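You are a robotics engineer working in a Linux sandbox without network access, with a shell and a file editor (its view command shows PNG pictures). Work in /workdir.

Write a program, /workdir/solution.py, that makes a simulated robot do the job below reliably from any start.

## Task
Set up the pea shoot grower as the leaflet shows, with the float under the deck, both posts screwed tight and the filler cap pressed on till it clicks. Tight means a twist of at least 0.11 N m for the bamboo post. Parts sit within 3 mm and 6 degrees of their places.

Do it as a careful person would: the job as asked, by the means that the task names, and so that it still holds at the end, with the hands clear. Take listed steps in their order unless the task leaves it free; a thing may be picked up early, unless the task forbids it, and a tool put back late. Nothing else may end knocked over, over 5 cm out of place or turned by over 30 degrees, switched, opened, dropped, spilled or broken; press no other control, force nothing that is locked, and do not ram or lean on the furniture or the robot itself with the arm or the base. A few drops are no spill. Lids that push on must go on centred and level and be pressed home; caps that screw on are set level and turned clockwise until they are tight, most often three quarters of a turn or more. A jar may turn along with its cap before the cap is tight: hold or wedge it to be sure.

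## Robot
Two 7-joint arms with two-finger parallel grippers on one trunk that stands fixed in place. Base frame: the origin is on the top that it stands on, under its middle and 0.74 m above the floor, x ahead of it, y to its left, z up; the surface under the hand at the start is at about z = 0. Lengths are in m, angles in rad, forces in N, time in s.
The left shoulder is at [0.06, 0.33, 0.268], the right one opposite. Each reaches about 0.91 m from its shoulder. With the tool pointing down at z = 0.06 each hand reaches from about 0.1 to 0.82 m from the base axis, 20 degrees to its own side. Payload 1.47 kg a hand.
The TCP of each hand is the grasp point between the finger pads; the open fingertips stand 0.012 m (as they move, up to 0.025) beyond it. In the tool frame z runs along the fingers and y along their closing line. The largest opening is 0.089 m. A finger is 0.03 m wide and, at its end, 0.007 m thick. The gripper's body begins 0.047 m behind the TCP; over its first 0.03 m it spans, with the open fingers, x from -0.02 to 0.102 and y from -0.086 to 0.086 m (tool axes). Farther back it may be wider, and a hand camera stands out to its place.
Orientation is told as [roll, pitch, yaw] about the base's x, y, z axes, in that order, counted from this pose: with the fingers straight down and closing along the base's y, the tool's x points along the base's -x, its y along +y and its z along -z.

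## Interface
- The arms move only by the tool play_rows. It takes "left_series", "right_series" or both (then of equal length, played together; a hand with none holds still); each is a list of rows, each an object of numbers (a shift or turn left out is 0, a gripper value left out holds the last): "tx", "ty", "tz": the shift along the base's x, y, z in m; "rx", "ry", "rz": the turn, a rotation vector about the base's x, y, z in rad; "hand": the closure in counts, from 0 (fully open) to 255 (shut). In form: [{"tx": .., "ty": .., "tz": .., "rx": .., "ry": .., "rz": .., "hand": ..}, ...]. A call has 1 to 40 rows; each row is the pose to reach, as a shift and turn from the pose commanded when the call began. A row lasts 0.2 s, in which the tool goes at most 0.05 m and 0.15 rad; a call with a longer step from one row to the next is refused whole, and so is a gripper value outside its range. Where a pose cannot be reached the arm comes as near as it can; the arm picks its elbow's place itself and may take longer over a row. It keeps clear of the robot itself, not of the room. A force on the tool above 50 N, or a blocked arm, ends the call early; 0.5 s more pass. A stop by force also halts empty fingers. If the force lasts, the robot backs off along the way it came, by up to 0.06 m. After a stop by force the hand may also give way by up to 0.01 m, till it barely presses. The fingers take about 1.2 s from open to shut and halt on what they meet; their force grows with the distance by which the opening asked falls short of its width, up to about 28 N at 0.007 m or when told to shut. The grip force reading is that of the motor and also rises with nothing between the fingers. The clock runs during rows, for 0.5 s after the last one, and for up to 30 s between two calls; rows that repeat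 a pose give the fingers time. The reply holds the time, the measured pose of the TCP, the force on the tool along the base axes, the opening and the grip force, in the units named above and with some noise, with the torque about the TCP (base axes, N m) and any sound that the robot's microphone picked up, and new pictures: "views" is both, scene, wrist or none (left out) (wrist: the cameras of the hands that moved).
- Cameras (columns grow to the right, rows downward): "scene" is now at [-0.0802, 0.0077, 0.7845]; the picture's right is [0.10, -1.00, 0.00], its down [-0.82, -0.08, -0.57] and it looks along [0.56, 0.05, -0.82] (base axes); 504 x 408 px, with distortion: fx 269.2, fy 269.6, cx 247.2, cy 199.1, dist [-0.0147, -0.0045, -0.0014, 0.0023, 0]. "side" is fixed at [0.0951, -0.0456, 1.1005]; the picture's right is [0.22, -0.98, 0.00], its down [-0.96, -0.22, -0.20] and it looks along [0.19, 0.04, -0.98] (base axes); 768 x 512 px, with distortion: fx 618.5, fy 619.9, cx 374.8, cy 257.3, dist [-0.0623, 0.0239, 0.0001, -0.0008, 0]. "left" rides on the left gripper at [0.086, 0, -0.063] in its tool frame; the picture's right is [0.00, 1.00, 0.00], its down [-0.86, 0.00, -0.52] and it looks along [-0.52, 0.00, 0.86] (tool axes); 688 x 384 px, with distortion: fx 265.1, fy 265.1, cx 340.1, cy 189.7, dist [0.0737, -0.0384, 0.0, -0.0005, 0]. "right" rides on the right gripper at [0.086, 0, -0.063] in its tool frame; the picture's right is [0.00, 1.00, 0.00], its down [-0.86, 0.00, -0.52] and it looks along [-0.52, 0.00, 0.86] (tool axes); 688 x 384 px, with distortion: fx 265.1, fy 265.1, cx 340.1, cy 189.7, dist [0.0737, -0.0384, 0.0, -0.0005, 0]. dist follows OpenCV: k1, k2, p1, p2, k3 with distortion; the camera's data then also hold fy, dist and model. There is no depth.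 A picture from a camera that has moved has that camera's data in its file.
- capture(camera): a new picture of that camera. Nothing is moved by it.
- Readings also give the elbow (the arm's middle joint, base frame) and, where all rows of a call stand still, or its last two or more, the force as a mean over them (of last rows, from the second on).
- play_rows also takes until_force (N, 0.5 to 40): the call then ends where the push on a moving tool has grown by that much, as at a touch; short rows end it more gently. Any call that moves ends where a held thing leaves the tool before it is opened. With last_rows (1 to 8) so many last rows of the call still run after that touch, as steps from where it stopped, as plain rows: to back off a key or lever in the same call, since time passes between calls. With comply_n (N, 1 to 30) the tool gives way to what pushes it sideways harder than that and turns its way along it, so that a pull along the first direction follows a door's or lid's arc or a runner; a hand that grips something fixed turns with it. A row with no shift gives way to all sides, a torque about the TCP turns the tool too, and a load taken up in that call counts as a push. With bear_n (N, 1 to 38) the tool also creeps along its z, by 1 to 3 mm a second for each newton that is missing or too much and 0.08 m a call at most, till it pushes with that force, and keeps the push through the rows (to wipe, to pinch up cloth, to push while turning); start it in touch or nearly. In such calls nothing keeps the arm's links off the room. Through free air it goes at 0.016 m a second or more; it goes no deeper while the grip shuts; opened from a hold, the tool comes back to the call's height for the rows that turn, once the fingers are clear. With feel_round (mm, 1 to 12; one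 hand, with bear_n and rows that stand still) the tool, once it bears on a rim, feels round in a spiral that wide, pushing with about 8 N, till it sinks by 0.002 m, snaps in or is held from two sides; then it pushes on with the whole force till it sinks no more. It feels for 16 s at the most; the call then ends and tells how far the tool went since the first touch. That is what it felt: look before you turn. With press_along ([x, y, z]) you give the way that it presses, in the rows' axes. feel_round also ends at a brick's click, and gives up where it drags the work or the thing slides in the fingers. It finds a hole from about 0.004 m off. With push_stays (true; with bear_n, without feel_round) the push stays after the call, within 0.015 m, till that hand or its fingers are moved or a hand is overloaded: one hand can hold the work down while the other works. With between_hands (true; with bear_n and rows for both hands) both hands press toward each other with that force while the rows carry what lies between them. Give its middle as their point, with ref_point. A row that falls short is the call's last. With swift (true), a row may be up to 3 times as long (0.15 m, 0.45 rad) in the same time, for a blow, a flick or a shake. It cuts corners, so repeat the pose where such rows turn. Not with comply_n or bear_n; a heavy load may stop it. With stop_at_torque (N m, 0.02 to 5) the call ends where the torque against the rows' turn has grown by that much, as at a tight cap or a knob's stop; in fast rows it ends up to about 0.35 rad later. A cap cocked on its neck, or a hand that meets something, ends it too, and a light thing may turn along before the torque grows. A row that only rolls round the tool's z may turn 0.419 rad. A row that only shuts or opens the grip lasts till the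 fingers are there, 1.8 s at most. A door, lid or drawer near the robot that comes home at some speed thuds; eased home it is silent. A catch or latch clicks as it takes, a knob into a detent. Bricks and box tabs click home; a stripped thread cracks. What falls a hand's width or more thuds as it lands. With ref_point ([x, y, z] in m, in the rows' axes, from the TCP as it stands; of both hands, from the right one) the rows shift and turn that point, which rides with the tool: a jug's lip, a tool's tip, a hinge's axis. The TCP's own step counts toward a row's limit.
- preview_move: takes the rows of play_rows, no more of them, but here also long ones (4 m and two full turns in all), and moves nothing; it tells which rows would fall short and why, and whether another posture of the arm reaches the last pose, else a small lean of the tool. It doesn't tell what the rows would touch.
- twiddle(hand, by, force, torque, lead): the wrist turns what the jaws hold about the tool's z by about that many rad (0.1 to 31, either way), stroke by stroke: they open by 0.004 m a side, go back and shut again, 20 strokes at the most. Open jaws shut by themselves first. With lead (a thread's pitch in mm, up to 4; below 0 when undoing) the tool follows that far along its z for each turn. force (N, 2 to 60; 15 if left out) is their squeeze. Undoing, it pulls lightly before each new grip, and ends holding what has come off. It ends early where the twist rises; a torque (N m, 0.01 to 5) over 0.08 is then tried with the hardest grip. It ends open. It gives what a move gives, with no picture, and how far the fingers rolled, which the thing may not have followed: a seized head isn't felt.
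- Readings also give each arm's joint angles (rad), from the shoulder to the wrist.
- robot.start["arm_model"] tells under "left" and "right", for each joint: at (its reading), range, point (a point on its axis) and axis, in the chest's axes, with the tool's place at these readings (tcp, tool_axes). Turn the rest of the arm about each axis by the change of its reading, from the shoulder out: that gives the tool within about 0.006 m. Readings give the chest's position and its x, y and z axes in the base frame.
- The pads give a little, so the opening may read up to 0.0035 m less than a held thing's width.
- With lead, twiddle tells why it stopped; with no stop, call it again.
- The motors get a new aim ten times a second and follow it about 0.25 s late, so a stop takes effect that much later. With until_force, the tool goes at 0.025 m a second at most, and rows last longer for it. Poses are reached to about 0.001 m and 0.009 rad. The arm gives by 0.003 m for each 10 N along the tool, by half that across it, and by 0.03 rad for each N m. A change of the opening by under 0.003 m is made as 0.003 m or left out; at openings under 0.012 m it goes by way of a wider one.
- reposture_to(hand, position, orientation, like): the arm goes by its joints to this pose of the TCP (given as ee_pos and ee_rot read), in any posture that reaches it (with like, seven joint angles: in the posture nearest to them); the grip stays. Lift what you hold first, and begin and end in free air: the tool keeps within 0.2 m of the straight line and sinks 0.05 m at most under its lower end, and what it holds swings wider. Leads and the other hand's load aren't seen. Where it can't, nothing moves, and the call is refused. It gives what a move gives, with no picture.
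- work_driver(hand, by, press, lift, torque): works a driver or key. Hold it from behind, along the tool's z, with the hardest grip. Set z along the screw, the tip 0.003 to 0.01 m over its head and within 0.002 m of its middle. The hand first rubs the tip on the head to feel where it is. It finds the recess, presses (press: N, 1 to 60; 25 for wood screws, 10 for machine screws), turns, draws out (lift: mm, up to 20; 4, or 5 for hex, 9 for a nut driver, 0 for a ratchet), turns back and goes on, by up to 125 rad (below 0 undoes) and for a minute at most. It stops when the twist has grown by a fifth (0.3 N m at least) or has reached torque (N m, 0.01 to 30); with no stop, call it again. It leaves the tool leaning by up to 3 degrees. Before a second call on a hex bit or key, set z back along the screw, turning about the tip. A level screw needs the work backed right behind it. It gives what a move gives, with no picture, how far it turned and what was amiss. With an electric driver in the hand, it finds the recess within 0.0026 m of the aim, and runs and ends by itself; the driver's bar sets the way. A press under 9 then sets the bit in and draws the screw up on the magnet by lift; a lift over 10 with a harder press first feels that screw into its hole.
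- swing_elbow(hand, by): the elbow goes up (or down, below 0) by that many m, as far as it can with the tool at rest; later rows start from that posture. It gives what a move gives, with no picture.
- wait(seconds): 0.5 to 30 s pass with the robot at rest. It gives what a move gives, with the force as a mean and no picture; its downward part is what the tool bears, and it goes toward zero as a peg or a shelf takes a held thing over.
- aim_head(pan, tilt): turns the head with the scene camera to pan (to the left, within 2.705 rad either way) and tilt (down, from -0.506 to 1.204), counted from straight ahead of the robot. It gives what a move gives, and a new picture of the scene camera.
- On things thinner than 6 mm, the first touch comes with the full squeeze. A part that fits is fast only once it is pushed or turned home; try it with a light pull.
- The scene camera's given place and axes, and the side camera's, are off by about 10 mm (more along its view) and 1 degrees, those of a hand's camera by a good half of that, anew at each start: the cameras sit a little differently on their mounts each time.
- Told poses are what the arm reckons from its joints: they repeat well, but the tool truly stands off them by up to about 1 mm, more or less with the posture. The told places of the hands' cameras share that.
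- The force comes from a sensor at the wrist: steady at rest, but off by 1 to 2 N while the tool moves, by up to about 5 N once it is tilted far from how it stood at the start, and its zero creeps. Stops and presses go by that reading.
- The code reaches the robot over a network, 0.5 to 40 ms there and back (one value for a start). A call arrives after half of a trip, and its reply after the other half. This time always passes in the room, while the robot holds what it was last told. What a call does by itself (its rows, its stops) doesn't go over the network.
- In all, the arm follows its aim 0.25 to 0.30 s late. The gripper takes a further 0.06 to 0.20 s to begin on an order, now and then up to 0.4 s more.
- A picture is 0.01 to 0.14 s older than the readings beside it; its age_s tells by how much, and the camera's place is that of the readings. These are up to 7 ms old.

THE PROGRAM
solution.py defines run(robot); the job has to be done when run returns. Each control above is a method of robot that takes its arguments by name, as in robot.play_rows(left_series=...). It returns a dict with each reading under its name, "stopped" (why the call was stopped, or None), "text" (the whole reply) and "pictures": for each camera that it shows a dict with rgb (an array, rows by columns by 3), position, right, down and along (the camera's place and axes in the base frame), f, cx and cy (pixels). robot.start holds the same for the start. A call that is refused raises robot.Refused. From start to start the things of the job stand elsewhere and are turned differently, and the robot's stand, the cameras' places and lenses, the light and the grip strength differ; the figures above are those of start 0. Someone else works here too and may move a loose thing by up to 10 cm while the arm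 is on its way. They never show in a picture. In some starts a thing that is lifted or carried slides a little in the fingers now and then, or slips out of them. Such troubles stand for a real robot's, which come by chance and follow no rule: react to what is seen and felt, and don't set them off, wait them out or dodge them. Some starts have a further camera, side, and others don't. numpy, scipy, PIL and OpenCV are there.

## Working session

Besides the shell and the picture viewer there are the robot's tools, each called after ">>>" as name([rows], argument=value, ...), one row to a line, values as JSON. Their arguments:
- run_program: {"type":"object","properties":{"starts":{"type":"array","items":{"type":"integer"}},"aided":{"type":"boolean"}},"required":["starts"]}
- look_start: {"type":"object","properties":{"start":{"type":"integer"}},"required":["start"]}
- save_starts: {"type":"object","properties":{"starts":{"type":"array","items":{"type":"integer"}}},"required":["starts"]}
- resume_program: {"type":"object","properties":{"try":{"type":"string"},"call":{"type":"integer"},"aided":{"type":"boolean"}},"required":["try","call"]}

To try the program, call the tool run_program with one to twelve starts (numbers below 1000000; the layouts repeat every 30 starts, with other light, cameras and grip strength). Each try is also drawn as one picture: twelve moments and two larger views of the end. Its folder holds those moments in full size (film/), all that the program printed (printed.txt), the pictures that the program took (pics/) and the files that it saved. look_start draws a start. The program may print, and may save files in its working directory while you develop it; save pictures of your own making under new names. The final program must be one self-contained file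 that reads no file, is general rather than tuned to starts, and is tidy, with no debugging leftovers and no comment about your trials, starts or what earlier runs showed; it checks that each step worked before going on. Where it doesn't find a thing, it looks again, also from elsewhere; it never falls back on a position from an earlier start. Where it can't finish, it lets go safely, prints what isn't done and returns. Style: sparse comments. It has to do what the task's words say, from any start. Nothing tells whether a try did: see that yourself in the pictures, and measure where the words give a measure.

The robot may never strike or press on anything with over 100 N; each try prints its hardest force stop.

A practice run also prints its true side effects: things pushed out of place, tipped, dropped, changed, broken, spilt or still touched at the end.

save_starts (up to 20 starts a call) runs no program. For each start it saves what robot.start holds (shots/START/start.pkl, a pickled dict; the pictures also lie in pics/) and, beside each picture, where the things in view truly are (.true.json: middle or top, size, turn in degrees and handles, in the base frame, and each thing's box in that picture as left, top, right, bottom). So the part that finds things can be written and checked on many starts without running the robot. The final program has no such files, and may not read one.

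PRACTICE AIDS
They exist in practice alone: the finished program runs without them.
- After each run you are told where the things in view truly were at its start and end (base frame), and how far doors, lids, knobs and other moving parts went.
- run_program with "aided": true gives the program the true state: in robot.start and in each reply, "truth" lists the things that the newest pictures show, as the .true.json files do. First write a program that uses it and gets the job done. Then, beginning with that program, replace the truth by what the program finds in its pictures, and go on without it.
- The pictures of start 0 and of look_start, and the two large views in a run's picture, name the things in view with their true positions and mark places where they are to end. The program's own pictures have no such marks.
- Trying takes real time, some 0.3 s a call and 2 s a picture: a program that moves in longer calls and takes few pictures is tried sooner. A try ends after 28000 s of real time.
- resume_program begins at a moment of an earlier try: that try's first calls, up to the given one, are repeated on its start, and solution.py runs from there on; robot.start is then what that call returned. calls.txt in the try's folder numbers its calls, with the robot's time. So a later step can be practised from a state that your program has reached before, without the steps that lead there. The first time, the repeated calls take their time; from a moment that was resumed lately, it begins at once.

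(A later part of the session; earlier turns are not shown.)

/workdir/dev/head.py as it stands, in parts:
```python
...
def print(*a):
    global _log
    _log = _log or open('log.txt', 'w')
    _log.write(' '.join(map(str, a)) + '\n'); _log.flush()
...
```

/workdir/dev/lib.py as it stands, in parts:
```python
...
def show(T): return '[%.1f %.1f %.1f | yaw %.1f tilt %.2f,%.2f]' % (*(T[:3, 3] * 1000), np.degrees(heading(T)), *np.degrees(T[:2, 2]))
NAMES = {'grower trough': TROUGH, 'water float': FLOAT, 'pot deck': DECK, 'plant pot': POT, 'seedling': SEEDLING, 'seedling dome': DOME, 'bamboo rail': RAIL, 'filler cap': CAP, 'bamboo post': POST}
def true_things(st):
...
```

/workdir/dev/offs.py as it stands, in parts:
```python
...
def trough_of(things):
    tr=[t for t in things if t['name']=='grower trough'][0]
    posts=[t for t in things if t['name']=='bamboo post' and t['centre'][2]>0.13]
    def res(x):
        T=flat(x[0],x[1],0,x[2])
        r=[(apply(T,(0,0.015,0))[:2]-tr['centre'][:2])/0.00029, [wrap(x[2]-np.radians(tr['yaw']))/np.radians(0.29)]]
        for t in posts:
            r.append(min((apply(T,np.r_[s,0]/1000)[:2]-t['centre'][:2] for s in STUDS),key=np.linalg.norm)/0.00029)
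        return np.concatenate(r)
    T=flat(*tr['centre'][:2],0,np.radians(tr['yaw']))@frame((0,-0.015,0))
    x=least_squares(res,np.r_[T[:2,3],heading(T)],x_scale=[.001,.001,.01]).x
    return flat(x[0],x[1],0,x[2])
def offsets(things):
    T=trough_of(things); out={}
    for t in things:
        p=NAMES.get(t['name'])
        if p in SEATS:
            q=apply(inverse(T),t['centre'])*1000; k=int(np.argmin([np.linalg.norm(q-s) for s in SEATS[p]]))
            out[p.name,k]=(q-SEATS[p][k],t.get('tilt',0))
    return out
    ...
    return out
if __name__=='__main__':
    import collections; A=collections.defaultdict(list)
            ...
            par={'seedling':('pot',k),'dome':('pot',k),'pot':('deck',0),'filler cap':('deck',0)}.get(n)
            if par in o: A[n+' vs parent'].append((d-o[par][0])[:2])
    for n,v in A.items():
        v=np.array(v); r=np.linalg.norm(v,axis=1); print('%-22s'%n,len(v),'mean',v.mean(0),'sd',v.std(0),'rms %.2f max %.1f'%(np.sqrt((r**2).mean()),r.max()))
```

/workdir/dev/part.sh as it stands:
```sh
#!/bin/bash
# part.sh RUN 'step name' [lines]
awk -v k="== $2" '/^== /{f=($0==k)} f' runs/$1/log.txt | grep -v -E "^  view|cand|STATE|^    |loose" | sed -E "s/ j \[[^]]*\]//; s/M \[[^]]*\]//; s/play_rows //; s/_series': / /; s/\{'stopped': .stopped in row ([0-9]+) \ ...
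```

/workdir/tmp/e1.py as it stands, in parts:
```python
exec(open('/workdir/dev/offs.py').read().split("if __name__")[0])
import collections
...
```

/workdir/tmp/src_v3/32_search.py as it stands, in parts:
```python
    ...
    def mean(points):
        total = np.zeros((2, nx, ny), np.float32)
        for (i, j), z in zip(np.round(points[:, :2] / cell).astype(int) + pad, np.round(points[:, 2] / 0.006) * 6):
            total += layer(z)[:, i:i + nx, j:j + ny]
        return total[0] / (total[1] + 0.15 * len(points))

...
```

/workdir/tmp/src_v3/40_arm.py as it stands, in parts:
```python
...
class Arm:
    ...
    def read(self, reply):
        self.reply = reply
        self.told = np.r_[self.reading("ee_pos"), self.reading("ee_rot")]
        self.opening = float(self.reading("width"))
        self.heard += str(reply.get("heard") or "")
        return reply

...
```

View /workdir/tmp/a.png

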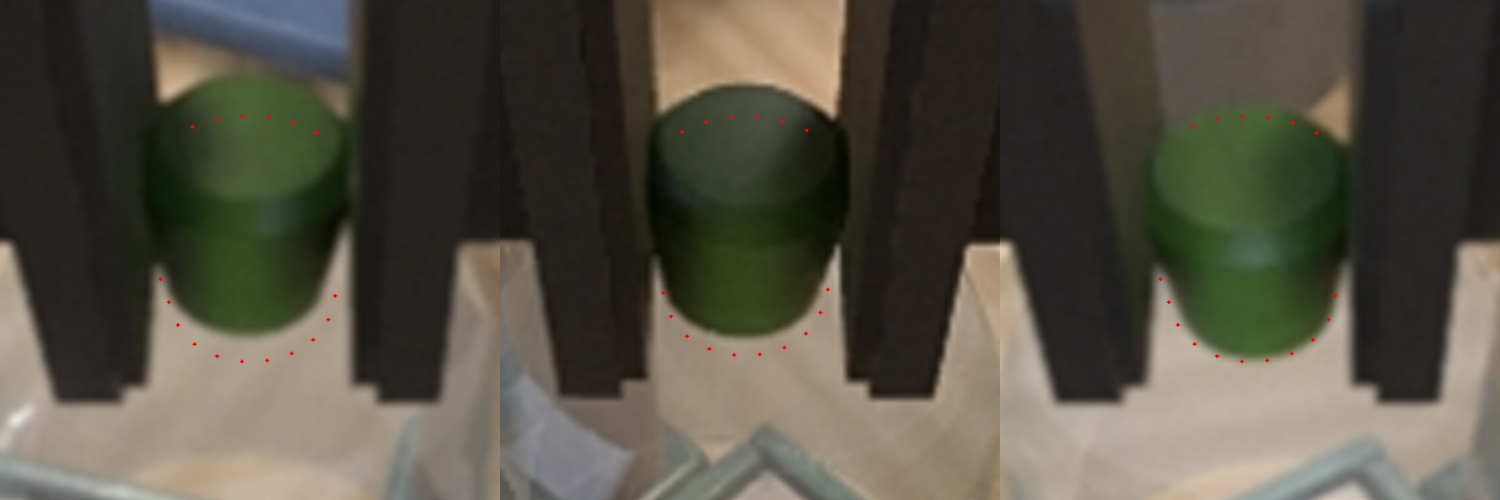

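```bash
cd /workdir; bash dev/part.sh 029_start100 deck 110 | cut -c1-140 | grep -v "left 1 ->"
```

```text
== deck
  plan 0.85 left [425.3 325.3 57.1 y 37.4 tilt 6.80,5.20] [295.6 -40.0 100.2 | yaw 145.4 tilt -7.05,4.86]
#38 t101 left 13 -> [0.4258, 0.3261, 0.0928] [0.005, 0.153, 0.654] F [0.45, 0.48, -0.04]  w 0.036 0.1 
  close look [452.6 284.3 21.2 y -90.8 tilt -0.33,-0.01] share 0.93 colour 0.72 moved 0.7
#40 t104 left 6, uf4 -> [0.4248, 0.3259, 0.0558] [-0.009, 0.146, 0.651] F [-0.3, -0.2, -0.4]  w 0.036 0.1 
#41 t105 left 2 -> [0.4246, 0.3259, 0.0556] [-0.009, 0.146, 0.651] F [-0.2, -0.03, 0.03]  w 0.0238 27.6 
#42 t110 left 24 -> [0.2961, -0.0392, 0.1368] [0.005, 0.147, 2.537] F [-0.62, -0.23, -0.76]  w 0.0238 27.8 
  in hand [-0.5  0.3 -0.2] [-0.1 -0.1 -0.1] share 0.83
  track trough [325.6 -0.8 0.0 y 17.3 tilt 0.00,0.00] share 0.33 moved 0.0
#44 t118 left 29, uf3.5 -> [0.2962, -0.0382, 0.1017] [-0.012, 0.154, 2.538] F [-0.6, -0.2, -0.7]  w 0.0241 28.2 STOP 27 the force on the too
  lowered to [0.6 0.8 2.5 y 0.0 tilt -0.38,-0.26]
#45 t119 left 3 -> [0.2963, -0.0384, 0.1022] [-0.01, 0.155, 2.54] F [-0.73, -0.25, -0.6]  w 0.0241 27.3 
  in hand [ 0.6 -0.7  2.1] [-0.8 -1.9 -0.5] share 0.66
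  highest 8.1
#46 t121 left 6 -> [0.2963, -0.0381, 0.1367] [-0.009, 0.155, 2.538] F [-0.44, 0.05, -0.98]  w 0.0241 27.9 
  in hand [-0.2  0.   1.1] [-1.6 -3.  -0.5] share 0.66
  track trough [325.6 -0.8 0.0 y 17.3 tilt 0.00,0.00] share 0.30 moved 0.0
#47 t123 left 3 -> [0.2957, -0.0383, 0.1332] [0.03, 0.207, 2.554] F [-0.33, 0.03, -0.59]  w 0.0241 28.0 
  in hand [-0.1 -0.  -0.7] [-0.7 -0.9 -0. ] share 0.89
  track trough [325.6 -0.8 0.0 y 17.3 tilt 0.00,0.00] share 0.38 moved 0.0
#49 t130 left 27, uf3.5 -> [0.2967, -0.0374, 0.1021] [0.028, 0.225, 2.559] F [-0.5, 0.1, 0.8]  w 0.0241 28.0 STOP 25 the force on the tool 
  lowered to [-0.0 -0.0 4.0 y 0.2 tilt -0.67,-0.13]
#50 t131 left 6 -> [0.2964, -0.0373, 0.1331] [0.04, 0.223, 2.561] F [-0.76, -0.08, -1.17]  w 0.0241 28.1 
  in hand [-0.  -0.  -0.2] [-0.3  1.2 -0.5] share 0.90
  track trough [325.6 -0.8 0.0 y 17.3 tilt 0.00,0.00] share 0.13 moved 0.0
#52 t137 left 27, uf3.5 -> [0.2942, -0.0375, 0.1077] [0.038, 0.199, 2.569] F [-0.6, 0.1, 0.8]  w 0.0238 28.1 STOP 20 the force on the tool 
  lowered to [0.4 0.6 8.8 y 0.1 tilt -0.24,-0.19]
#53 t138 left 5 -> [0.2946, -0.0373, 0.133] [0.04, 0.199, 2.569] F [-0.46, -0.21, -0.83]  w 0.0238 28.0 
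  in hand [ 0.  0. -0.] [ 0.1 -0.6 -0.4] share 0.87
  track trough [325.6 -0.8 -0.0 y 17.3 tilt 0.00,0.00] share 0.15 moved 0.0
#55 t145 left 27, uf3.5 -> [0.2941, -0.036, 0.1037] [0.029, 0.21, 2.576] F [-0.9, 0.0, 0.2]  w 0.0241 28.2 STOP 23 the force on the tool 
  lowered to [-0.2 0.1 5.1 y 0.2 tilt -0.59,-0.46]
#56 t146 left 5 -> [0.2943, -0.0356, 0.1332] [0.044, 0.206, 2.571] F [-0.64, 0.1, -0.9]  w 0.0238 27.7 
  in hand [-0.2 -0.  -0.1] [-0.2 -2.1 -1.9] share 0.86
  track trough [325.6 -0.8 0.0 y 17.3 tilt 0.00,0.00] share 0.17 moved 0.0
#57 t148 left 3 -> [0.2947, -0.0386, 0.1348] [0.044, 0.241, 2.611] F [-0.36, 0.14, -1.03]  w 0.0238 28.6 
  in hand [ 0.  -0.  -0.1] [-0. -0. -0.] share 0.87
  track trough [325.6 -0.8 0.0 y 17.3 tilt 0.00,0.00] share 0.00 moved 0.0
#59 t155 left 29, uf3.5 -> [0.2952, -0.0392, 0.1065] [0.044, 0.239, 2.609] F [-0.5, 0.3, -0.7]  w 0.023 27.9 STOP 23 the force on the tool 
  lowered to [-0.1 -0.2 7.6 y -0.0 tilt 0.07,-0.32]
#60 t157 left 5 -> [0.2956, -0.039, 0.1354] [0.044, 0.241, 2.609] F [-0.43, 0.22, -0.82]  w 0.023 27.9 
deck: it does not go onto its seat
#61 t162 left 22 -> [0.4237, 0.327, 0.0796] [-0.007, 0.15, 0.654] F [0.2, -0.5, -1.0]  w 0.023 27.9 
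#62 t166 left 17, uf3.5 -> [0.4238, 0.3257, 0.0558] [-0.01, 0.143, 0.646] F [-0.1, 0.3, 0.5]  w 0.023 27.9 STOP 17 the force on the tool 
#63 t167 left 2 -> [0.4238, 0.3256, 0.0558] [-0.011, 0.143, 0.644] F [-0.22, 0.07, 0.46]  w 0.0295 0.1 
#64 t169 left 6 -> [0.4239, 0.3262, 0.1086] [-0.011, 0.143, 0.644] F [-0.26, -0.21, 0.67]  w 0.0295 0.1 
#65 t174 left 21 -> [0.4009, 0.3307, 0.2799] [-0.002, 0.003, 2.901] F [-0.27, -0.38, 0.61]  w 0.0886 0.0 
#66 t177 left 14 -> [0.33, 0.331, 0.2804] [-0.004, 0.402, 1.573] F [-0.52, 0.37, 0.09]  w 0.0886 0.1 
#68 t185 left 10 -> [0.3121, 0.0434, 0.1732] [0.003, 0.498, 1.866] F [-0.31, -0.35, -0.06]  w 0.0886 0.0 
  track trough [325.7 -1.0 0.0 y 17.3 tilt 0.00,0.00] share 0.87 moved 0.2
  plan 1.41 left [424.4 324.8 57.5 y -147.7 tilt 7.24,4.57] [295.7 -40.2 100.2 | yaw -34.5 tilt -7.05,4.85]
#70 t190 left 19 -> [0.425, 0.3259, 0.0923] [-0.007, -0.153, -2.58] F [-0.23, 0.36, 0.46]  w 0.0364 0.1 
  close look [448.9 280.9 21.2 y -96.0 tilt 0.56,-0.12] share 0.93 colour 0.74 moved 0.9
#72 t193 left 6, uf4 -> [0.425, 0.3247, 0.0563] [-0.007, -0.153, -2.58] F [0.0, 0.2, 0.2]  w 0.0364 0.0 
#73 t194 left 2 -> [0.425, 0.3247, 0.0562] [-0.007, -0.154, -2.57] F [-0.04, 0.16, 0.46]  w 0.0238 27.8 
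#74 t200 left 27 -> [0.3434, 0.0963, 0.1462] [-0.001, -0.152, 0.953] F [-0.1, 0.0, -0.4]  w 0.0238 27.9 
#75 t204 left 17 -> [0.2958, -0.0388, 0.1358] [-0.002, -0.147, -0.602] F [-0.36, 0.07, -0.8]  w 0.0238 28.4 
  in hand [-0.2  0.7 -0.3] [ 0.4  0.3 -0. ] share 0.81
  track trough [325.7 -0.9 0.0 y 17.3 tilt 0.00,0.00] share 0.54 moved 0.1
#77 t212 left 28, uf3.5 -> [0.2973, -0.0399, 0.1] [-0.007, -0.154, -0.594] F [-0.4, -0.2, 0.5]  w 0.0238 27.7 STOP 28 the force on the tool 
  lowered to [1.2 -0.6 -0.1 y -0.1 tilt 0.00,0.01]
#78 t213 left 3 -> [0.2974, -0.0399, 0.0999] [-0.007, -0.152, -0.592] F [-0.54, 0.19, 0.37]  w 0.0238 27.9 
  in hand [-0.   0.   0.1] [ 0.1 -0.2 -0.2] share 0.84
  highest 0.6
#79 t215 left 2 -> [0.2974, -0.0399, 0.0999] [-0.007, -0.154, -0.592] F [-0.6, -0.08, 0.13]  w 0.0299 0.1 
#80 t217 left 6 -> [0.2971, -0.0399, 0.1511] [-0.007, -0.154, -0.592] F [-0.42, 0.02, 0.23]  w 0.0299 0.0 
#82 t222 left 24 -> [0.313, 0.0434, 0.1742] [0.003, 0.503, 1.878] F [-0.33, 0.38, -0.02]  w 0.0889 0.1 
  track trough [325.8 -0.7 -0.1 y 17.3 tilt 0.00,0.00] share 0.88 moved 0.2
  track deck [1.3 -0.5 0.0 y -0.1 tilt 0.08,0.01] share 0.95 moved 0.2
  track trough [325.8 -0.7 -0.1 y 17.3 tilt 0.00,0.00] share 0.88 moved 0.0
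  CHECK flat [1.3 -0.5 0.0 y -0.0 tilt 0.00,0.00] share 0.95 colour 0.44
```

```bash
cd /workdir; cat > tmp/tot.py <<'E'
import glob,re,sys,numpy as np
np.set_printoptions(precision=2,suppress=True,linewidth=200)
def n(l): return np.array(re.findall(r'-?\d+\.\d+',l.split('[')[1].split('|')[0]),float)[:2]
for pre in sys.argv[1:]:
    R=[]
    for f in sorted(glob.glob(f'runs/{pre}*/log.txt')):
        part=None; last={}; lean=0
        for l in open(f):
            if l.startswith('== '): part=l[3:].strip()
            if l.startswith('  track'): last[l.split()[1]]=n(l)
            if l.startswith('  lowered'): lo=n(l)
            if l.startswith('#') and 'until_force' in l: lean=abs(float(l.split('->')[1].split('[')[2].split(',')[1]))
            if l.startswith('  CHECK') and part=='seedling': R.append(np.r_[last['deck'],last['pot'],n(l),lo,lean,float(l.split('share')[1].split()[0])])
    R=np.array(R); N=lambda a: np.linalg.norm(a,axis=1)
    for name,a in (('deck',R[:,:2]),('pot/deck',R[:,2:4]),('pot/trough',R[:,:2]+R[:,2:4]),('seed/pot',R[:,4:6]),('seed/trough',R[:,:2]+R[:,2:4]+R[:,4:6])):
        print(pre,'%-12s'%name,len(a),'mean',a.mean(0),'pct',np.percentile(N(a),[25,50,75,90,100]))
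    for lo,hi in ((0,.07),(.07,.22),(.22,.6)):
        k=(R[:,8]>=lo)&(R[:,8]<hi); print('   lean',lo,k.sum(),np.sort(N(R[k,4:6])).round(1))
E
python3 tmp/tot.py 027 029; for s in 100 101 103 104; do bash dev/part.sh 029_start$s "filler cap" 40 | grep -E "lowered|bear|track deck|CHECK|STOP" | cut -c1-130; echo; done
```

```text
027 deck         36 mean [ 0.14 -0.2 ] pct [0.77 0.99 1.32 1.59 2.26]
027 pot/deck     36 mean [-0.13 -0.17] pct [0.75 0.9  1.2  1.53 3.26]
027 pot/trough   36 mean [ 0.02 -0.37] pct [0.78 1.26 1.67 2.24 2.42]
027 seed/pot     36 mean [0.09 0.57] pct [0.44 0.85 1.34 2.   2.32]
027 seed/trough  36 mean [0.1 0.2] pct [0.72 1.19 2.   2.55 4.27]
   lean 0 0 []
   lean 0.07 11 [0.2 0.3 0.4 0.4 0.5 0.9 1.2 1.3 1.9 2.3 2.3]
   lean 0.22 25 [0.3 0.3 0.3 0.3 0.4 0.4 0.5 0.5 0.5 0.6 0.6 0.7 0.8 0.9 1.  1.  1.2 1.2 1.2 1.3 1.4 1.6 2.  2.  2.1]
029 deck         33 mean [-0.18 -0.3 ] pct [0.67 1.08 1.7  2.11 2.58]
029 pot/deck     33 mean [ 0.04 -0.16] pct [0.72 1.06 1.41 1.74 4.1 ]
029 pot/trough   33 mean [-0.14 -0.46] pct [1.06 1.63 2.05 2.52 3.06]
029 seed/pot     33 mean [-0.13  0.8 ] pct [0.67 1.08 2.   2.41 3.07]
029 seed/trough  33 mean [-0.27  0.34] pct [1.   1.89 2.21 3.   4.74]
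   lean 0 0 []
   lean 0.07 10 [0.4 0.6 0.8 0.9 1.  2.2 2.2 2.4 2.5 2.5]
   lean 0.22 23 [0.1 0.3 0.4 0.5 0.5 0.6 0.7 0.8 0.9 1.  1.1 1.1 1.2 1.2 1.2 1.3 1.6 1.9 1.9 2.  2.2 2.3 3.1]
  track deck [1.5 -2.2 -0.0 y -0.1 tilt 0.00,0.00] share 0.93 moved 1.7
#90 t238 left 17, uf3.5 -> [0.2993, -0.0406, 0.1087] [-0.011, -0.003, 2.131] F [-0.2, -0.3, 1.0]  w 0.031 27.5 STOP 17 the force o
  lowered to [0.2 0.3 -1.0 y -44.9 tilt -0.27,-0.17]
  track deck [0.4 -1.8 -0.0 y 0.1 tilt 0.00,0.00] share 0.96 moved 1.2
  CHECK flat [0.2 -0.4 0.0 y 0.0 tilt 0.00,0.00] share 1.00 colour 0.47
  track deck [2.2 -0.5 -0.0 y 0.1 tilt 0.00,0.00] share 0.90 moved 2.2
#97 t250 left 10, bear_n: 16, press_along: [0, 0, -1] -> [0.3008, -0.0422, 0.1153] [0.007, 0.005, -2.842] F [-4.09, 5.06, 14.59]  
  track deck [2.3 -0.2 -0.0 y 0.0 tilt 0.00,0.00] share 0.91 moved 0.3
  CHECK flat [0.1 -0.3 0.0 y 0.0 tilt 0.00,0.00] share 1.00 colour 0.44

  track deck [0.5 0.2 -0.0 y -0.0 tilt 0.00,0.00] share 0.79 moved 0.4
#58 t152 left 19, uf3.5 -> [0.3108, 0.0468, 0.1087] [-0.007, -0.141, 2.478] F [-0.2, -0.1, -0.2]  w 0.0304 27.6 STOP 18 the force 
  lowered to [-0.1 -0.2 -1.6 y 60.1 tilt -0.01,-0.15]
  track deck [1.6 0.7 -0.0 y 0.0 tilt 0.00,0.00] share 0.94 moved 1.2
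  CHECK flat [0.3 0.2 0.0 y 0.0 tilt 0.00,0.00] share 0.95 colour 0.37
  track deck [-0.1 0.8 -0.0 y -0.1 tilt 0.00,0.00] share 0.79 moved 1.6
#65 t164 left 10, bear_n: 16, press_along: [0, 0, -1] -> [0.3092, 0.0497, 0.1156] [-0.002, -0.003, -2.681] F [-4.34, 5.6, 14.74]  
  track deck [-0.0 0.9 -0.0 y -0.1 tilt 0.00,0.00] share 0.85 moved 0.1
  CHECK flat [0.2 0.3 0.0 y 0.0 tilt 0.00,0.00] share 0.91 colour 0.63

  track deck [0.8 -2.2 -0.0 y 0.1 tilt 0.00,0.00] share 0.92 moved 1.9
#71 t178 left 18, uf3.5 -> [0.3297, -0.0192, 0.1075] [0.004, -0.003, 2.307] F [-0.1, 0.1, 0.5]  w 0.0305 27.7 STOP 18 the force on
  lowered to [-0.0 -0.1 -1.1 y -15.0 tilt 0.11,0.03]
  track deck [1.1 -2.1 -0.0 y 0.1 tilt 0.00,0.00] share 0.94 moved 0.3
  CHECK flat [0.2 -0.5 0.0 y 0.0 tilt 0.00,0.00] share 1.00 colour 0.45
  track deck [0.8 -0.4 -0.0 y 0.2 tilt 0.00,0.00] share 0.94 moved 1.7
#78 t190 left 10, bear_n: 16, press_along: [0, 0, -1] -> [0.3314, -0.0201, 0.1151] [0.009, 0.0, -2.759] F [-3.24, 4.42, 14.15]  w 
  track deck [1.5 -0.7 -0.0 y 0.1 tilt 0.00,0.00] share 0.91 moved 0.7
  CHECK flat [0.0 -0.3 0.0 y 0.0 tilt 0.00,0.00] share 1.00 colour 0.41

  track deck [-0.9 -1.9 -0.0 y 0.0 tilt 0.00,0.00] share 0.93 moved 1.6
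#58 t150 left 18, uf3.5 -> [0.4038, -0.0329, 0.11] [0.002, -0.145, 2.67] F [-0.2, -0.3, 0.7]  w 0.0304 27.7 STOP 17 the force on t
  lowered to [-0.6 -0.1 -0.3 y -134.7 tilt 0.25,-0.15]
  track deck [-1.1 -1.7 -0.0 y -0.0 tilt 0.00,0.00] share 0.96 moved 0.2
  CHECK flat [-0.3 -0.2 0.0 y 0.0 tilt 0.00,0.00] share 0.97 colour 0.29
  track deck [-1.6 -1.6 -0.0 y 0.2 tilt 0.00,0.00] share 0.93 moved 0.5
#65 t162 left 10, bear_n: 16, press_along: [0, 0, -1] -> [0.4024, -0.0309, 0.1151] [0.005, 0.002, -2.655] F [-3.95, 4.98, 13.79]  
  track deck [-1.5 -1.4 -0.0 y 0.1 tilt 0.00,0.00] share 0.91 moved 0.2
  CHECK flat [0.0 -0.2 0.0 y 0.0 tilt 0.00,0.00] share 1.00 colour 0.57
```

View /workdir/runs/029_start109/film.png

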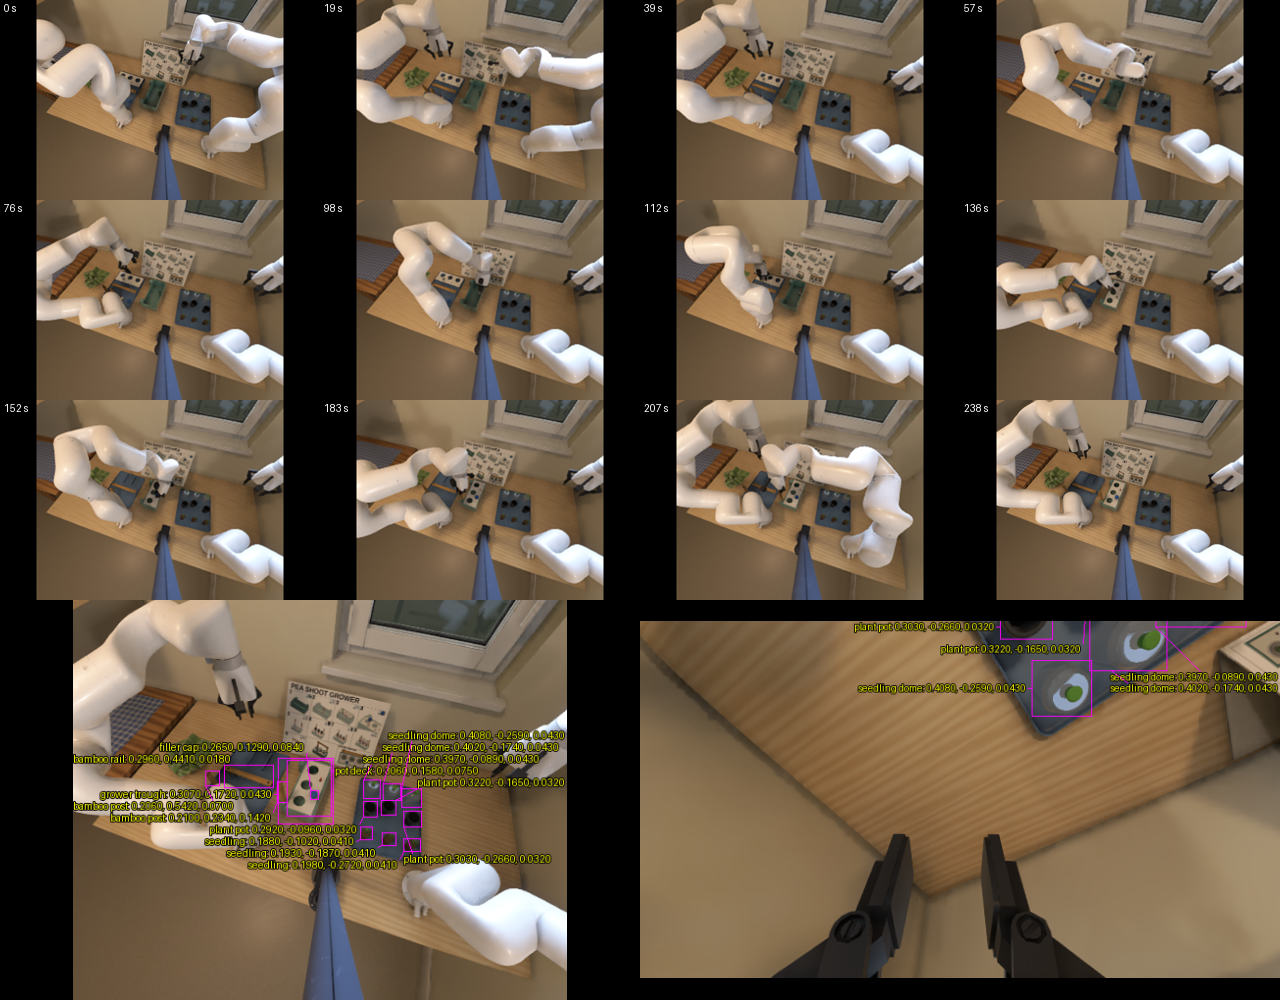

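```bash
cd /workdir; cat > tmp/o29.py <<'E'
exec(open('/workdir/dev/offs.py').read().split("if __name__")[0])
# trough x y yaw | deck | pot seed dome x3 | post post
D="""100 322 15 17 327 0 247 -9 248 -10 248 -9 324 13 323 13 323 13 397 36 398 35 397 36 401 99 210 40
101 357 16 -83 343 14 348 92 348 92 349 92 357 15 357 14 358 14 366 -61 365 -60 366 -62 426 -76 402 122
102 342 -15 15 346 -31 268 -37 269 -37 267 -37 342 -16 343 -16 342 -17 419 4 422 4 419 4 424 65 231 14
103 381 15 -18 376 0 307 38 308 39 307 38 379 12 379 12 380 14 455 -10 454 -9 455 -10 493 39 303 100
104 340 -23 123 353 -16 382 -88 381 -87 382 -88 341 -23 341 -23 341 -23 299 43 300 44 299 42 238 30 346 -138
105 338 12 -146 329 24 401 56 400 56 401 56 337 13 338 15 337 13 272 -32 272 -32 273 -32 286 -90 452 20
106 339 -6 -175 338 10 417 2 418 2 417 1 340 -4 341 -5 340 -5 261 -12 262 -12 261 -12 244 -72 443 -54
107 331 -22 -171 329 -7 408 -9 409 -10 409 -9 332 -21 332 -21 332 -20 255 -33 257 -33 256 -33 241 -93 439 -63
108 373 67 -163 369 81 448 91 447 91 447 91 373 68 373 69 373 68 299 43 301 43 299 43 294 -18 485 42
110 334 28 -112 320 33 363 99 362 98 363 99 334 28 333 27 333 28 304 -44 304 -44 304 -44 349 -86 424 99
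111 348 34 -163 344 48 424 58 423 58 424 58 349 34 348 35 348 35 274 11 276 11 274 11 269 -50 460 9"""
import collections
def report(D):
  A=collections.defaultdict(list)
  for l in D.splitlines():
    v=np.array(l.split(),float); th=[dict(name='grower trough',centre=np.r_[v[1:3],43]/1000,yaw=v[3])]
    names=[('pot deck',75)]+[('plant pot',53),('seedling',66),('seedling dome',108)]*3+[('bamboo post',138)]*2
    th+=[dict(name=n,centre=np.r_[p,z]/1000) for (n,z),p in zip(names,v[4:].reshape(-1,2))]
    o=offsets(th); print(int(v[0]),' '.join('%s(%.1f,%.1f)%s'%(n[:2],d[0],d[1],'!!'*int(np.linalg.norm(d)>2.6)) for (n,k),(d,t) in sorted(o.items()) if n not in('post','dome')))
    for (n,k),(d,t) in o.items():
        A[n].append(d[:2]); par={'seedling':('pot',k),'dome':('pot',k),'pot':('deck',0)}.get(n)
        if par in o: A[n+' vs parent'].append((d-o[par][0])[:2])
  for n,v in A.items():
    v=np.array(v); r=np.linalg.norm(v,axis=1); print('%-22s'%n,len(v),'mean',v.mean(0),'sd',v.std(0),'rms %.2f max %.1f'%(np.sqrt((r**2).mean()),r.max()))
if len(sys.argv)>1: D=open(sys.argv[1]).read().strip()
report(D)
E
python3 tmp/o29.py
```

```text
100 de(0.2,-0.8) po(-1.4,0.2) po(1.1,-1.5) po(0.2,-1.0) se(-0.8,-1.1) se(0.2,-1.2) se(0.8,-2.2)
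101 de(0.3,0.6) po(1.0,1.0) po(1.0,0.6) po(0.1,0.4) se(1.0,1.0) se(2.0,0.5) se(-1.0,-0.5)
102 de(-0.2,-1.1) po(0.4,-0.9) po(-0.2,0.4) po(1.8,0.1) se(1.3,-1.2) se(0.8,0.2) se(4.7,-0.7)!!
103 de(0.1,-0.9) po(0.3,0.2) po(-0.7,-2.5)!! po(0.9,-0.3) se(1.0,1.5) se(-0.7,-2.5)!! se(-0.4,0.4)
104 de(-1.1,0.2) po(0.2,0.8) po(-0.5,0.1) po(0.2,-0.4) se(1.5,1.1) se(-0.5,0.1) se(0.5,-1.7)
105 de(0.7,0.5) po(0.6,-0.3) po(0.2,0.1) po(1.7,1.6) se(1.4,-0.9) se(-1.8,-1.0) se(1.7,1.6)
106 de(-0.8,-1.1) po(-1.3,-0.2) po(-1.6,-1.0) po(0.3,-0.1) se(-2.3,-0.1) se(-2.5,0.1) se(-0.7,0.0)
107 de(-0.0,0.1) po(-0.3,-0.0) po(-0.9,0.4) po(-0.4,0.6) se(-1.1,1.1) se(-0.9,0.4) se(-2.4,0.9)
108 de(-0.8,0.2) po(-1.7,0.1) po(-0.7,-0.2) po(-0.1,1.6) se(-0.7,-0.2) se(-1.0,-1.2) se(-2.0,2.2)!!
110 de(0.5,0.3) po(0.7,1.4) po(-0.1,1.2) po(0.4,0.4) se(2.0,0.8) se(1.2,0.6) se(0.4,0.4)
111 de(-0.5,0.5) po(-2.4,0.5) po(-1.1,1.3) po(-0.2,1.2) se(-1.4,0.2) se(-0.5,0.1) se(-2.1,1.8)!!
deck                   11 mean [-0.13 -0.14] sd [0.56 0.65] rms 0.88 max 1.4
pot                    33 mean [-0.07  0.17] sd [0.95 0.88] rms 1.31 max 2.6
pot vs parent          33 mean [0.06 0.32] sd [0.85 0.72] rms 1.16 max 2.3
seedling               33 mean [-0.06  0.01] sd [1.58 1.12] rms 1.93 max 4.8
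seedling vs parent     33 mean [ 0.01 -0.16] sd [1.14 0.69] rms 1.35 max 3.0
dome                   33 mean [-0.08  0.27] sd [0.95 0.79] rms 1.27 max 2.6
dome vs parent         33 mean [-0.01  0.1 ] sd [0.55 0.64] rms 0.85 max 2.2
post                   22 mean [ 0.03 -0.02] sd [0.23 0.16] rms 0.28 max 0.5
```

```bash
cd /workdir; cat tmp/e1.py; OMP_NUM_THREADS=1 python3 tmp/e1.py 027 | tail -30
```

```text
exec(open('/workdir/dev/offs.py').read().split("if __name__")[0])
import collections
from multiprocessing import Pool
RUNS=[r for r in sorted(os.listdir('runs')) if r[:3] in sys.argv[1:]]
def nums(t): return np.array(re.findall(r'-?\d+\.?\d*',t),float)
def one(run):
    V=load(run); E=end_truth(run); TT=trough_of(E); off=offsets(E); out=[]; P={p.name:p for p in HOLDS}; cnt=collections.Counter(); part=None
    for l in open(f'runs/{run}/log.txt'):
        if l.startswith('== '): part=P[l[3:].strip()]; k=cnt[part]; cnt[part]+=1; done=False
        m=re.match(r'  view (\d+)',l)
        if m: last=int(m[1])
        if l.startswith('  in hand'): hv=V[last]
        if l.startswith('#'): told=nums(l.split('->')[1].split('F')[0])
        if l.startswith('  lowered'): lo=nums(l)[:4]; lt=told; lv=hv
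        if 'CHECK flat' in l and not done and part in (POT,SEEDLING,DOME,DECK):
            done=True; ck=nums(l)[:2]; A=spin(UP*facing(lv.tool)); R=TT[:3,:3]
            h=truth_of(lv,part,apply(lv.tool,(0,0,0.04)))
            if not h: continue
            shift=lt[:3]-np.array(lv.reply[lv.side+'_ee_pos'])
            nominal=apply(TT,np.array(SEATS[part][k])/1000)
            released=(np.array(h[0]['centre'])+shift-nominal)*1000      # true offset from the nominal place at release
            final=R@off[part.name,k][0]
            par={SEEDLING:('pot',k),DOME:('pot',k),POT:('deck',0)}.get(part); parent=R@off[par][0] if par else np.zeros(3)
            t=lambda v:(v@A)[:2]
            lean=np.arcsin(lv.tool[:3,2]@A[:,0])
            out.append((part.name,run[-2:],k,lean,t(released),t(final),t(parent),t(R@np.r_[lo[:2],0]),t(R@np.r_[ck,0])))
    return out
if __name__=='__main__':
    with Pool(2) as Pl: res=sum(Pl.map(one,RUNS),[])
    for n in ('deck','pot','seedling','dome'):
        r=[x for x in res if x[0]==n]; rel,fin,par,lo,ck=(np.array([x[i] for x in r]) for i in range(4,9))
        f=lambda v:'%s sd %s'%(v.mean(0),v.std(0))
        print(n,len(r)); print('  released vs nominal',f(rel),'| vs parent',f(rel-par),'| believed',f(lo)); print('  final-released',f(fin-rel),'| final vs parent',f(fin-par),'| camera error',f(ck-(fin-par)))
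        if n=='seedling':
            for x in r: print('     ',x[1],x[2],'%.2f'%x[3],'rel',x[4]-x[6],'fin',x[5]-x[6],'par',x[6],'lo',x[7],'ck',x[8])
      51 0 0.30 rel [-0.48 -0.9 ] fin [-0.57 -1.92] par [0.21 1.19] lo [-0.4 -0. ] ck [ 0.4 -0.6]
      51 1 0.15 rel [ 1.27 -0.28] fin [ 0.96 -0.29] par [-0.27  1.49] lo [0.6 0.5] ck [0.3 0.1]
      51 2 0.30 rel [-1.39  0.54] fin [-0.03 -1.  ] par [0.81 1.47] lo [-0.26  0.55] ck [ 0.33 -0.43]
      52 0 0.30 rel [-1.28 -0.21] fin [-0.23 -0.97] par [ 1.09 -0.4 ] lo [ 0.2 -0.1] ck [ 0.61 -1.2 ]
      52 1 0.15 rel [ 0.1  -0.02] fin [-0.47 -1.94] par [-0.05  0.2 ] lo [0.4 0.4] ck [ 1.8 -0.7]
      52 2 0.30 rel [-0.24  1.39] fin [-0.03  1.  ] par [ 0.7  -1.48] lo [0.26 0.18] ck [-0.08  0.29]
      53 0 0.30 rel [0.21 1.32] fin [-0.18  2.23] par [-0.91  0.07] lo [-0.41  0.8 ] ck [0.19 1.2 ]
      53 1 0.14 rel [-0.66 -1.35] fin [ 0.17 -2.23] par [-0.81 -1.35] lo [-0.4 -0.9] ck [ 1.  -0.7]
      53 2 0.30 rel [0.74 1.12] fin [1.12 0.87] par [-0.71 -0.75] lo [-0.01  0.41] ck [0.69 0.5 ]
      55 0 0.29 rel [-0.09  1.1 ] fin [0.01 1.  ] par [ 0.78 -0.11] lo [-0.   0.5] ck [0.3 0.5]
      55 1 0.15 rel [0.81 0.59] fin [0.01 1.  ] par [ 0.99 -0.62] lo [ 0.5 -0.1] ck [ 2.2 -0.5]
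      55 2 0.29 rel [-1.65  0.4 ] fin [0.47 2.19] par [ 2.42 -0.52] lo [0.07 0.12] ck [1.17 1.04]
      56 0 0.30 rel [-0.13 -0.34] fin [0. 0.] par [-1.09 -0.23] lo [-0.15  0.17] ck [1.7  0.98]
      56 1 0.15 rel [1.01 0.37] fin [ 1.   -0.03] par [-0.67 -0.29] lo [0.2 0.5] ck [0.59 0.71]
      56 2 0.30 rel [-0.13 -0.9 ] fin [ 0.96 -1.03] par [-1.4  -1.16] lo [ 0.1 -0.6] ck [0.5 0.1]
      58 0 0.30 rel [0.99 0.67] fin [1.66 1.12] par [-0.22 -0.36] lo [ 0.2 -0.3] ck [0.9  0.41]
      58 1 0.15 rel [ 0.75 -0.22] fin [-0.27  2.22] par [-0.39 -0.79] lo [ 0.5 -0.2] ck [0.59 1.2 ]
      58 2 0.30 rel [ 0.11 -0.53] fin [0.83 0.55] par [-1.11 -0.4 ] lo [-0.3  0.1] ck [0.3 0.1]
      59 0 0.30 rel [-0.2   0.68] fin [0. 0.] par [0.42 0.59] lo [-0.81  0.89] ck [ 0.2 -0.4]
      59 1 0.15 rel [-0.06  1.75] fin [-0.39  1.36] par [-0.44 -0.69] lo [0.2 0.6] ck [-0.1  0.5]
      59 2 0.30 rel [ 1.04 -0.78] fin [ 0.73 -1.21] par [-0.01  0.68] lo [0.1  0.03] ck [ 0.74 -0.42]
      71 0 0.30 rel [-0.26 -0.47] fin [0.12 0.99] par [1.17 1.07] lo [-0.2  0.4] ck [-0.2  0.2]
      71 1 -0.15 rel [0.42 0.15] fin [ 0.99 -0.12] par [0.07 2.08] lo [0.5 0.6] ck [0.  0.2]
      71 2 0.30 rel [-0.16  0.38] fin [ 0.15 -0.99] par [1.07 0.32] lo [-0.4   0.72] ck [ 0.13 -0.48]
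      74 0 0.30 rel [1.11 1.19] fin [ 2.22 -0.23] par [-0.06  0.38] lo [-0.2  0.6] ck [1.2  0.11]
      74 1 0.30 rel [1.46 0.26] fin [ 0.85 -0.53] par [-1.32  0.18] lo [ 0.3 -0.3] ck [ 0.21 -0.6 ]
      74 2 0.30 rel [-0.43  0.63] fin [0. 0.] par [1.03 0.06] lo [-0.6  0.5] ck [0.3 0.3]
dome 36
  released vs nominal [-0.01  0.11] sd [1.17 0.87] | vs parent [-0.06 -0.07] sd [0.79 0.72] | believed [-0.25 -0.01] sd [0.53 0.42]
  final-released [-0.06  0.12] sd [0.67 0.59] | final vs parent [-0.11  0.04] sd [0.66 0.68] | camera error [ 0.03 -0.06] sd [0.58 0.4 ]
```

```bash
cd /workdir; OMP_NUM_THREADS=1 python3 tmp/e1.py 027 | grep -v "^      " ; bash dev/part.sh 029_start111 pot 40 | cut -c1-135
```

```text
deck 12
  released vs nominal [ 0.09 -0.04] sd [0.77 0.6 ] | vs parent [ 0.09 -0.04] sd [0.77 0.6 ] | believed [-0.19  0.09] sd [0.32 0.39]
  final-released [-0.32  0.32] sd [0.81 0.9 ] | final vs parent [-0.23  0.28] sd [0.74 0.77] | camera error [ 0.42 -0.27] sd [0.86 0.83]
pot 36
  released vs nominal [-0.12  0.06] sd [1.09 0.74] | vs parent [-0.2   0.05] sd [0.77 0.78] | believed [-0.07  0.15] sd [0.46 0.45]
  final-released [ 0.15 -0.06] sd [0.74 0.68] | final vs parent [-0.05 -0.01] sd [0.64 0.84] | camera error [-0.02  0.04] sd [0.75 0.73]
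seedling 36
  released vs nominal [0.14 0.33] sd [0.76 1.01] | vs parent [0.   0.33] sd [0.82 0.82] | believed [0.01 0.18] sd [0.39 0.44]
  final-released [ 0.31 -0.32] sd [0.73 1.11] | final vs parent [0.31 0.01] sd [0.67 1.18] | camera error [ 0.37 -0.07] sd [1.04 0.85]
dome 36
  released vs nominal [-0.01  0.11] sd [1.17 0.87] | vs parent [-0.06 -0.07] sd [0.79 0.72] | believed [-0.25 -0.01] sd [0.53 0.42]
  final-released [-0.06  0.12] sd [0.67 0.59] | final vs parent [-0.11  0.04] sd [0.66 0.68] | camera error [ 0.03 -0.06] sd [0.58 0.4 ]
== pot
#105 t380 left 12 -> [0.3592, 0.4019, 0.3301] [0.002, 0.0, 0.593] F [0.0, 0.5, -0.3]  w 0.0324 0.1 
  preview right hand would fall short: row 6 (row 6: the arm would meet the robots body; short by 0.07 m and 0.593 rad; another posture
#108 t383 right 13 -> [0.3566, 0.0044, 0.2032] [-0.006, 0.503, -1.276] F [0.07, 0.34, -0.48]  w 0.0888 0.2 
  track trough [343.6 47.5 -0.0 y -162.7 tilt 0.00,0.00] share 0.98 moved 0.1
  track deck [-0.6 0.4 -0.0 y -0.3 tilt 0.00,0.00] share 0.91 moved 0.5
  plan 0.73 right [345.3 -215.5 74.9 y -90.0 tilt 0.00,16.93] [420.4 59.8 96.7 | yaw -58.0 tilt -8.96,14.36]
#110 t387 right 14 -> [0.3454, -0.215, 0.1057] [0.0, -0.302, -1.569] F [0.31, 0.03, -0.25]  w 0.068 0.2 
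  close look [345.5 -219.4 3.0 y 0.0 tilt 0.00,0.00] share 0.85 colour 0.34 moved 0.2
#111 t387 right 1 -> [0.3461, -0.2155, 0.0934] [-0.002, -0.302, -1.569] F [0.0, 0.0, 0.1]  w 0.068 0.0 
#112 t389 right 5, uf4 -> [0.3454, -0.215, 0.0751] [-0.002, -0.302, -1.569] F [0.1, 0.3, 0.1]  w 0.068 0.0 
#113 t390 right 2 -> [0.3453, -0.215, 0.0752] [-0.002, -0.302, -1.569] F [0.06, 0.27, 0.3]  w 0.054 27.7 
#114 t396 right 24 -> [0.4201, 0.0603, 0.1496] [0.004, -0.295, -1.013] F [0.12, 0.32, -0.55]  w 0.054 27.0 
  in hand [-0.1 -0.1  0. ] [-0.1  0.   0. ] share 0.60
  track trough [344.0 47.1 0.2 y -162.7 tilt 0.00,0.00] share 0.93 moved 0.5
  track deck [-1.1 -0.5 -0.0 y -0.3 tilt 0.00,0.00] share 0.79 moved 1.0
#115 t397 right 1 -> [0.4213, 0.0605, 0.1507] [0.0, -0.302, -1.011] F [0.0, 0.2, -0.2]  w 0.054 26.8 
#116 t405 right 40, uf3.5 -> [0.4216, 0.0604, 0.0961] [0.0, -0.304, -1.011] F [0.0, 0.3, 0.7]  w 0.054 27.3 STOP 40 the force on the to
  lowered to [-0.7 0.4 -0.7 y -164.8 tilt 0.05,-0.05]
#117 t406 right 2 -> [0.4216, 0.0604, 0.096] [0.0, -0.304, -1.011] F [-0.14, 0.25, 0.36]  w 0.0629 0.1 
#118 t408 right 6 -> [0.4213, 0.0601, 0.1423] [0.0, -0.304, -1.011] F [-0.06, 0.04, 0.32]  w 0.0629 0.1 
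  track trough [344.3 46.8 0.0 y -162.6 tilt 0.00,0.00] share 0.87 moved 0.4
  track deck [-1.0 -0.9 -0.0 y -0.3 tilt 0.00,0.00] share 0.86 moved 0.4
  CHECK flat [0.2 0.0 0.0 y 0.0 tilt 0.00,0.00] share 0.87 colour 0.35
== pot
  plan 0.04 right [382.4 -312.4 70.9 y -135.0 tilt 0.00,0.00] [349.0 34.6 93.0 | yaw -88.0 tilt 0.00,0.00]
#120 t413 right 23 -> [0.3825, -0.3115, 0.1018] [-0.004, -0.003, -2.363] F [0.18, 0.2, -0.28]  w 0.0675 0.1 
  close look [382.2 -312.2 3.1 y 0.0 tilt 0.00,0.00] share 0.91 colour 0.30 moved 0.3
#121 t414 right 1 -> [0.3819, -0.3116, 0.0893] [-0.005, -0.004, -2.354] F [-0.2, -0.2, 0.2]  w 0.0675 0.1 
#122 t416 right 5, uf4 -> [0.3827, -0.312, 0.0712] [0.0, 0.003, -2.354] F [-0.1, 0.1, 0.0]  w 0.0675 0.1 
#123 t417 right 2 -> [0.3823, -0.3121, 0.0715] [0.007, 0.01, -2.354] F [0.05, -0.06, 0.25]  w 0.0524 27.3 
#124 t422 right 22 -> [0.3493, 0.0347, 0.1453] [-0.004, -0.002, -1.538] F [-0.1, 0.18, -0.31]  w 0.0524 27.5 
  in hand [ 0.  -0.1  0.3] [ 0.  -0.1  0. ] share 0.66
  track trough [343.9 47.4 -0.1 y -162.8 tilt 0.00,0.00] share 0.98 moved 0.7
  track deck [-0.7 0.0 -0.0 y -0.2 tilt 0.00,0.00] share 0.88 moved 0.9
#125 t423 right 1 -> [0.3485, 0.0339, 0.1467] [0.011, 0.014, -1.537] F [-0.1, 0.2, 0.1]  w 0.0524 27.5 
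#126 t432 right 40, uf3.5 -> [0.3489, 0.0343, 0.0925] [0.0, 0.012, -1.538] F [-0.3, 0.0, 0.8]  w 0.0524 27.9 STOP 39 the force on the t
  lowered to [-0.3 0.0 -0.5 y -150.2 tilt -0.36,0.08]
#127 t433 right 2 -> [0.3489, 0.0343, 0.0925] [0.0, 0.012, -1.538] F [-0.18, -0.05, 0.18]  w 0.0624 0.1 
#128 t434 right 6 -> [0.3484, 0.0336, 0.1383] [0.0, 0.012, -1.538] F [-0.04, 0.04, 0.09]  w 0.0624 0.0 
```

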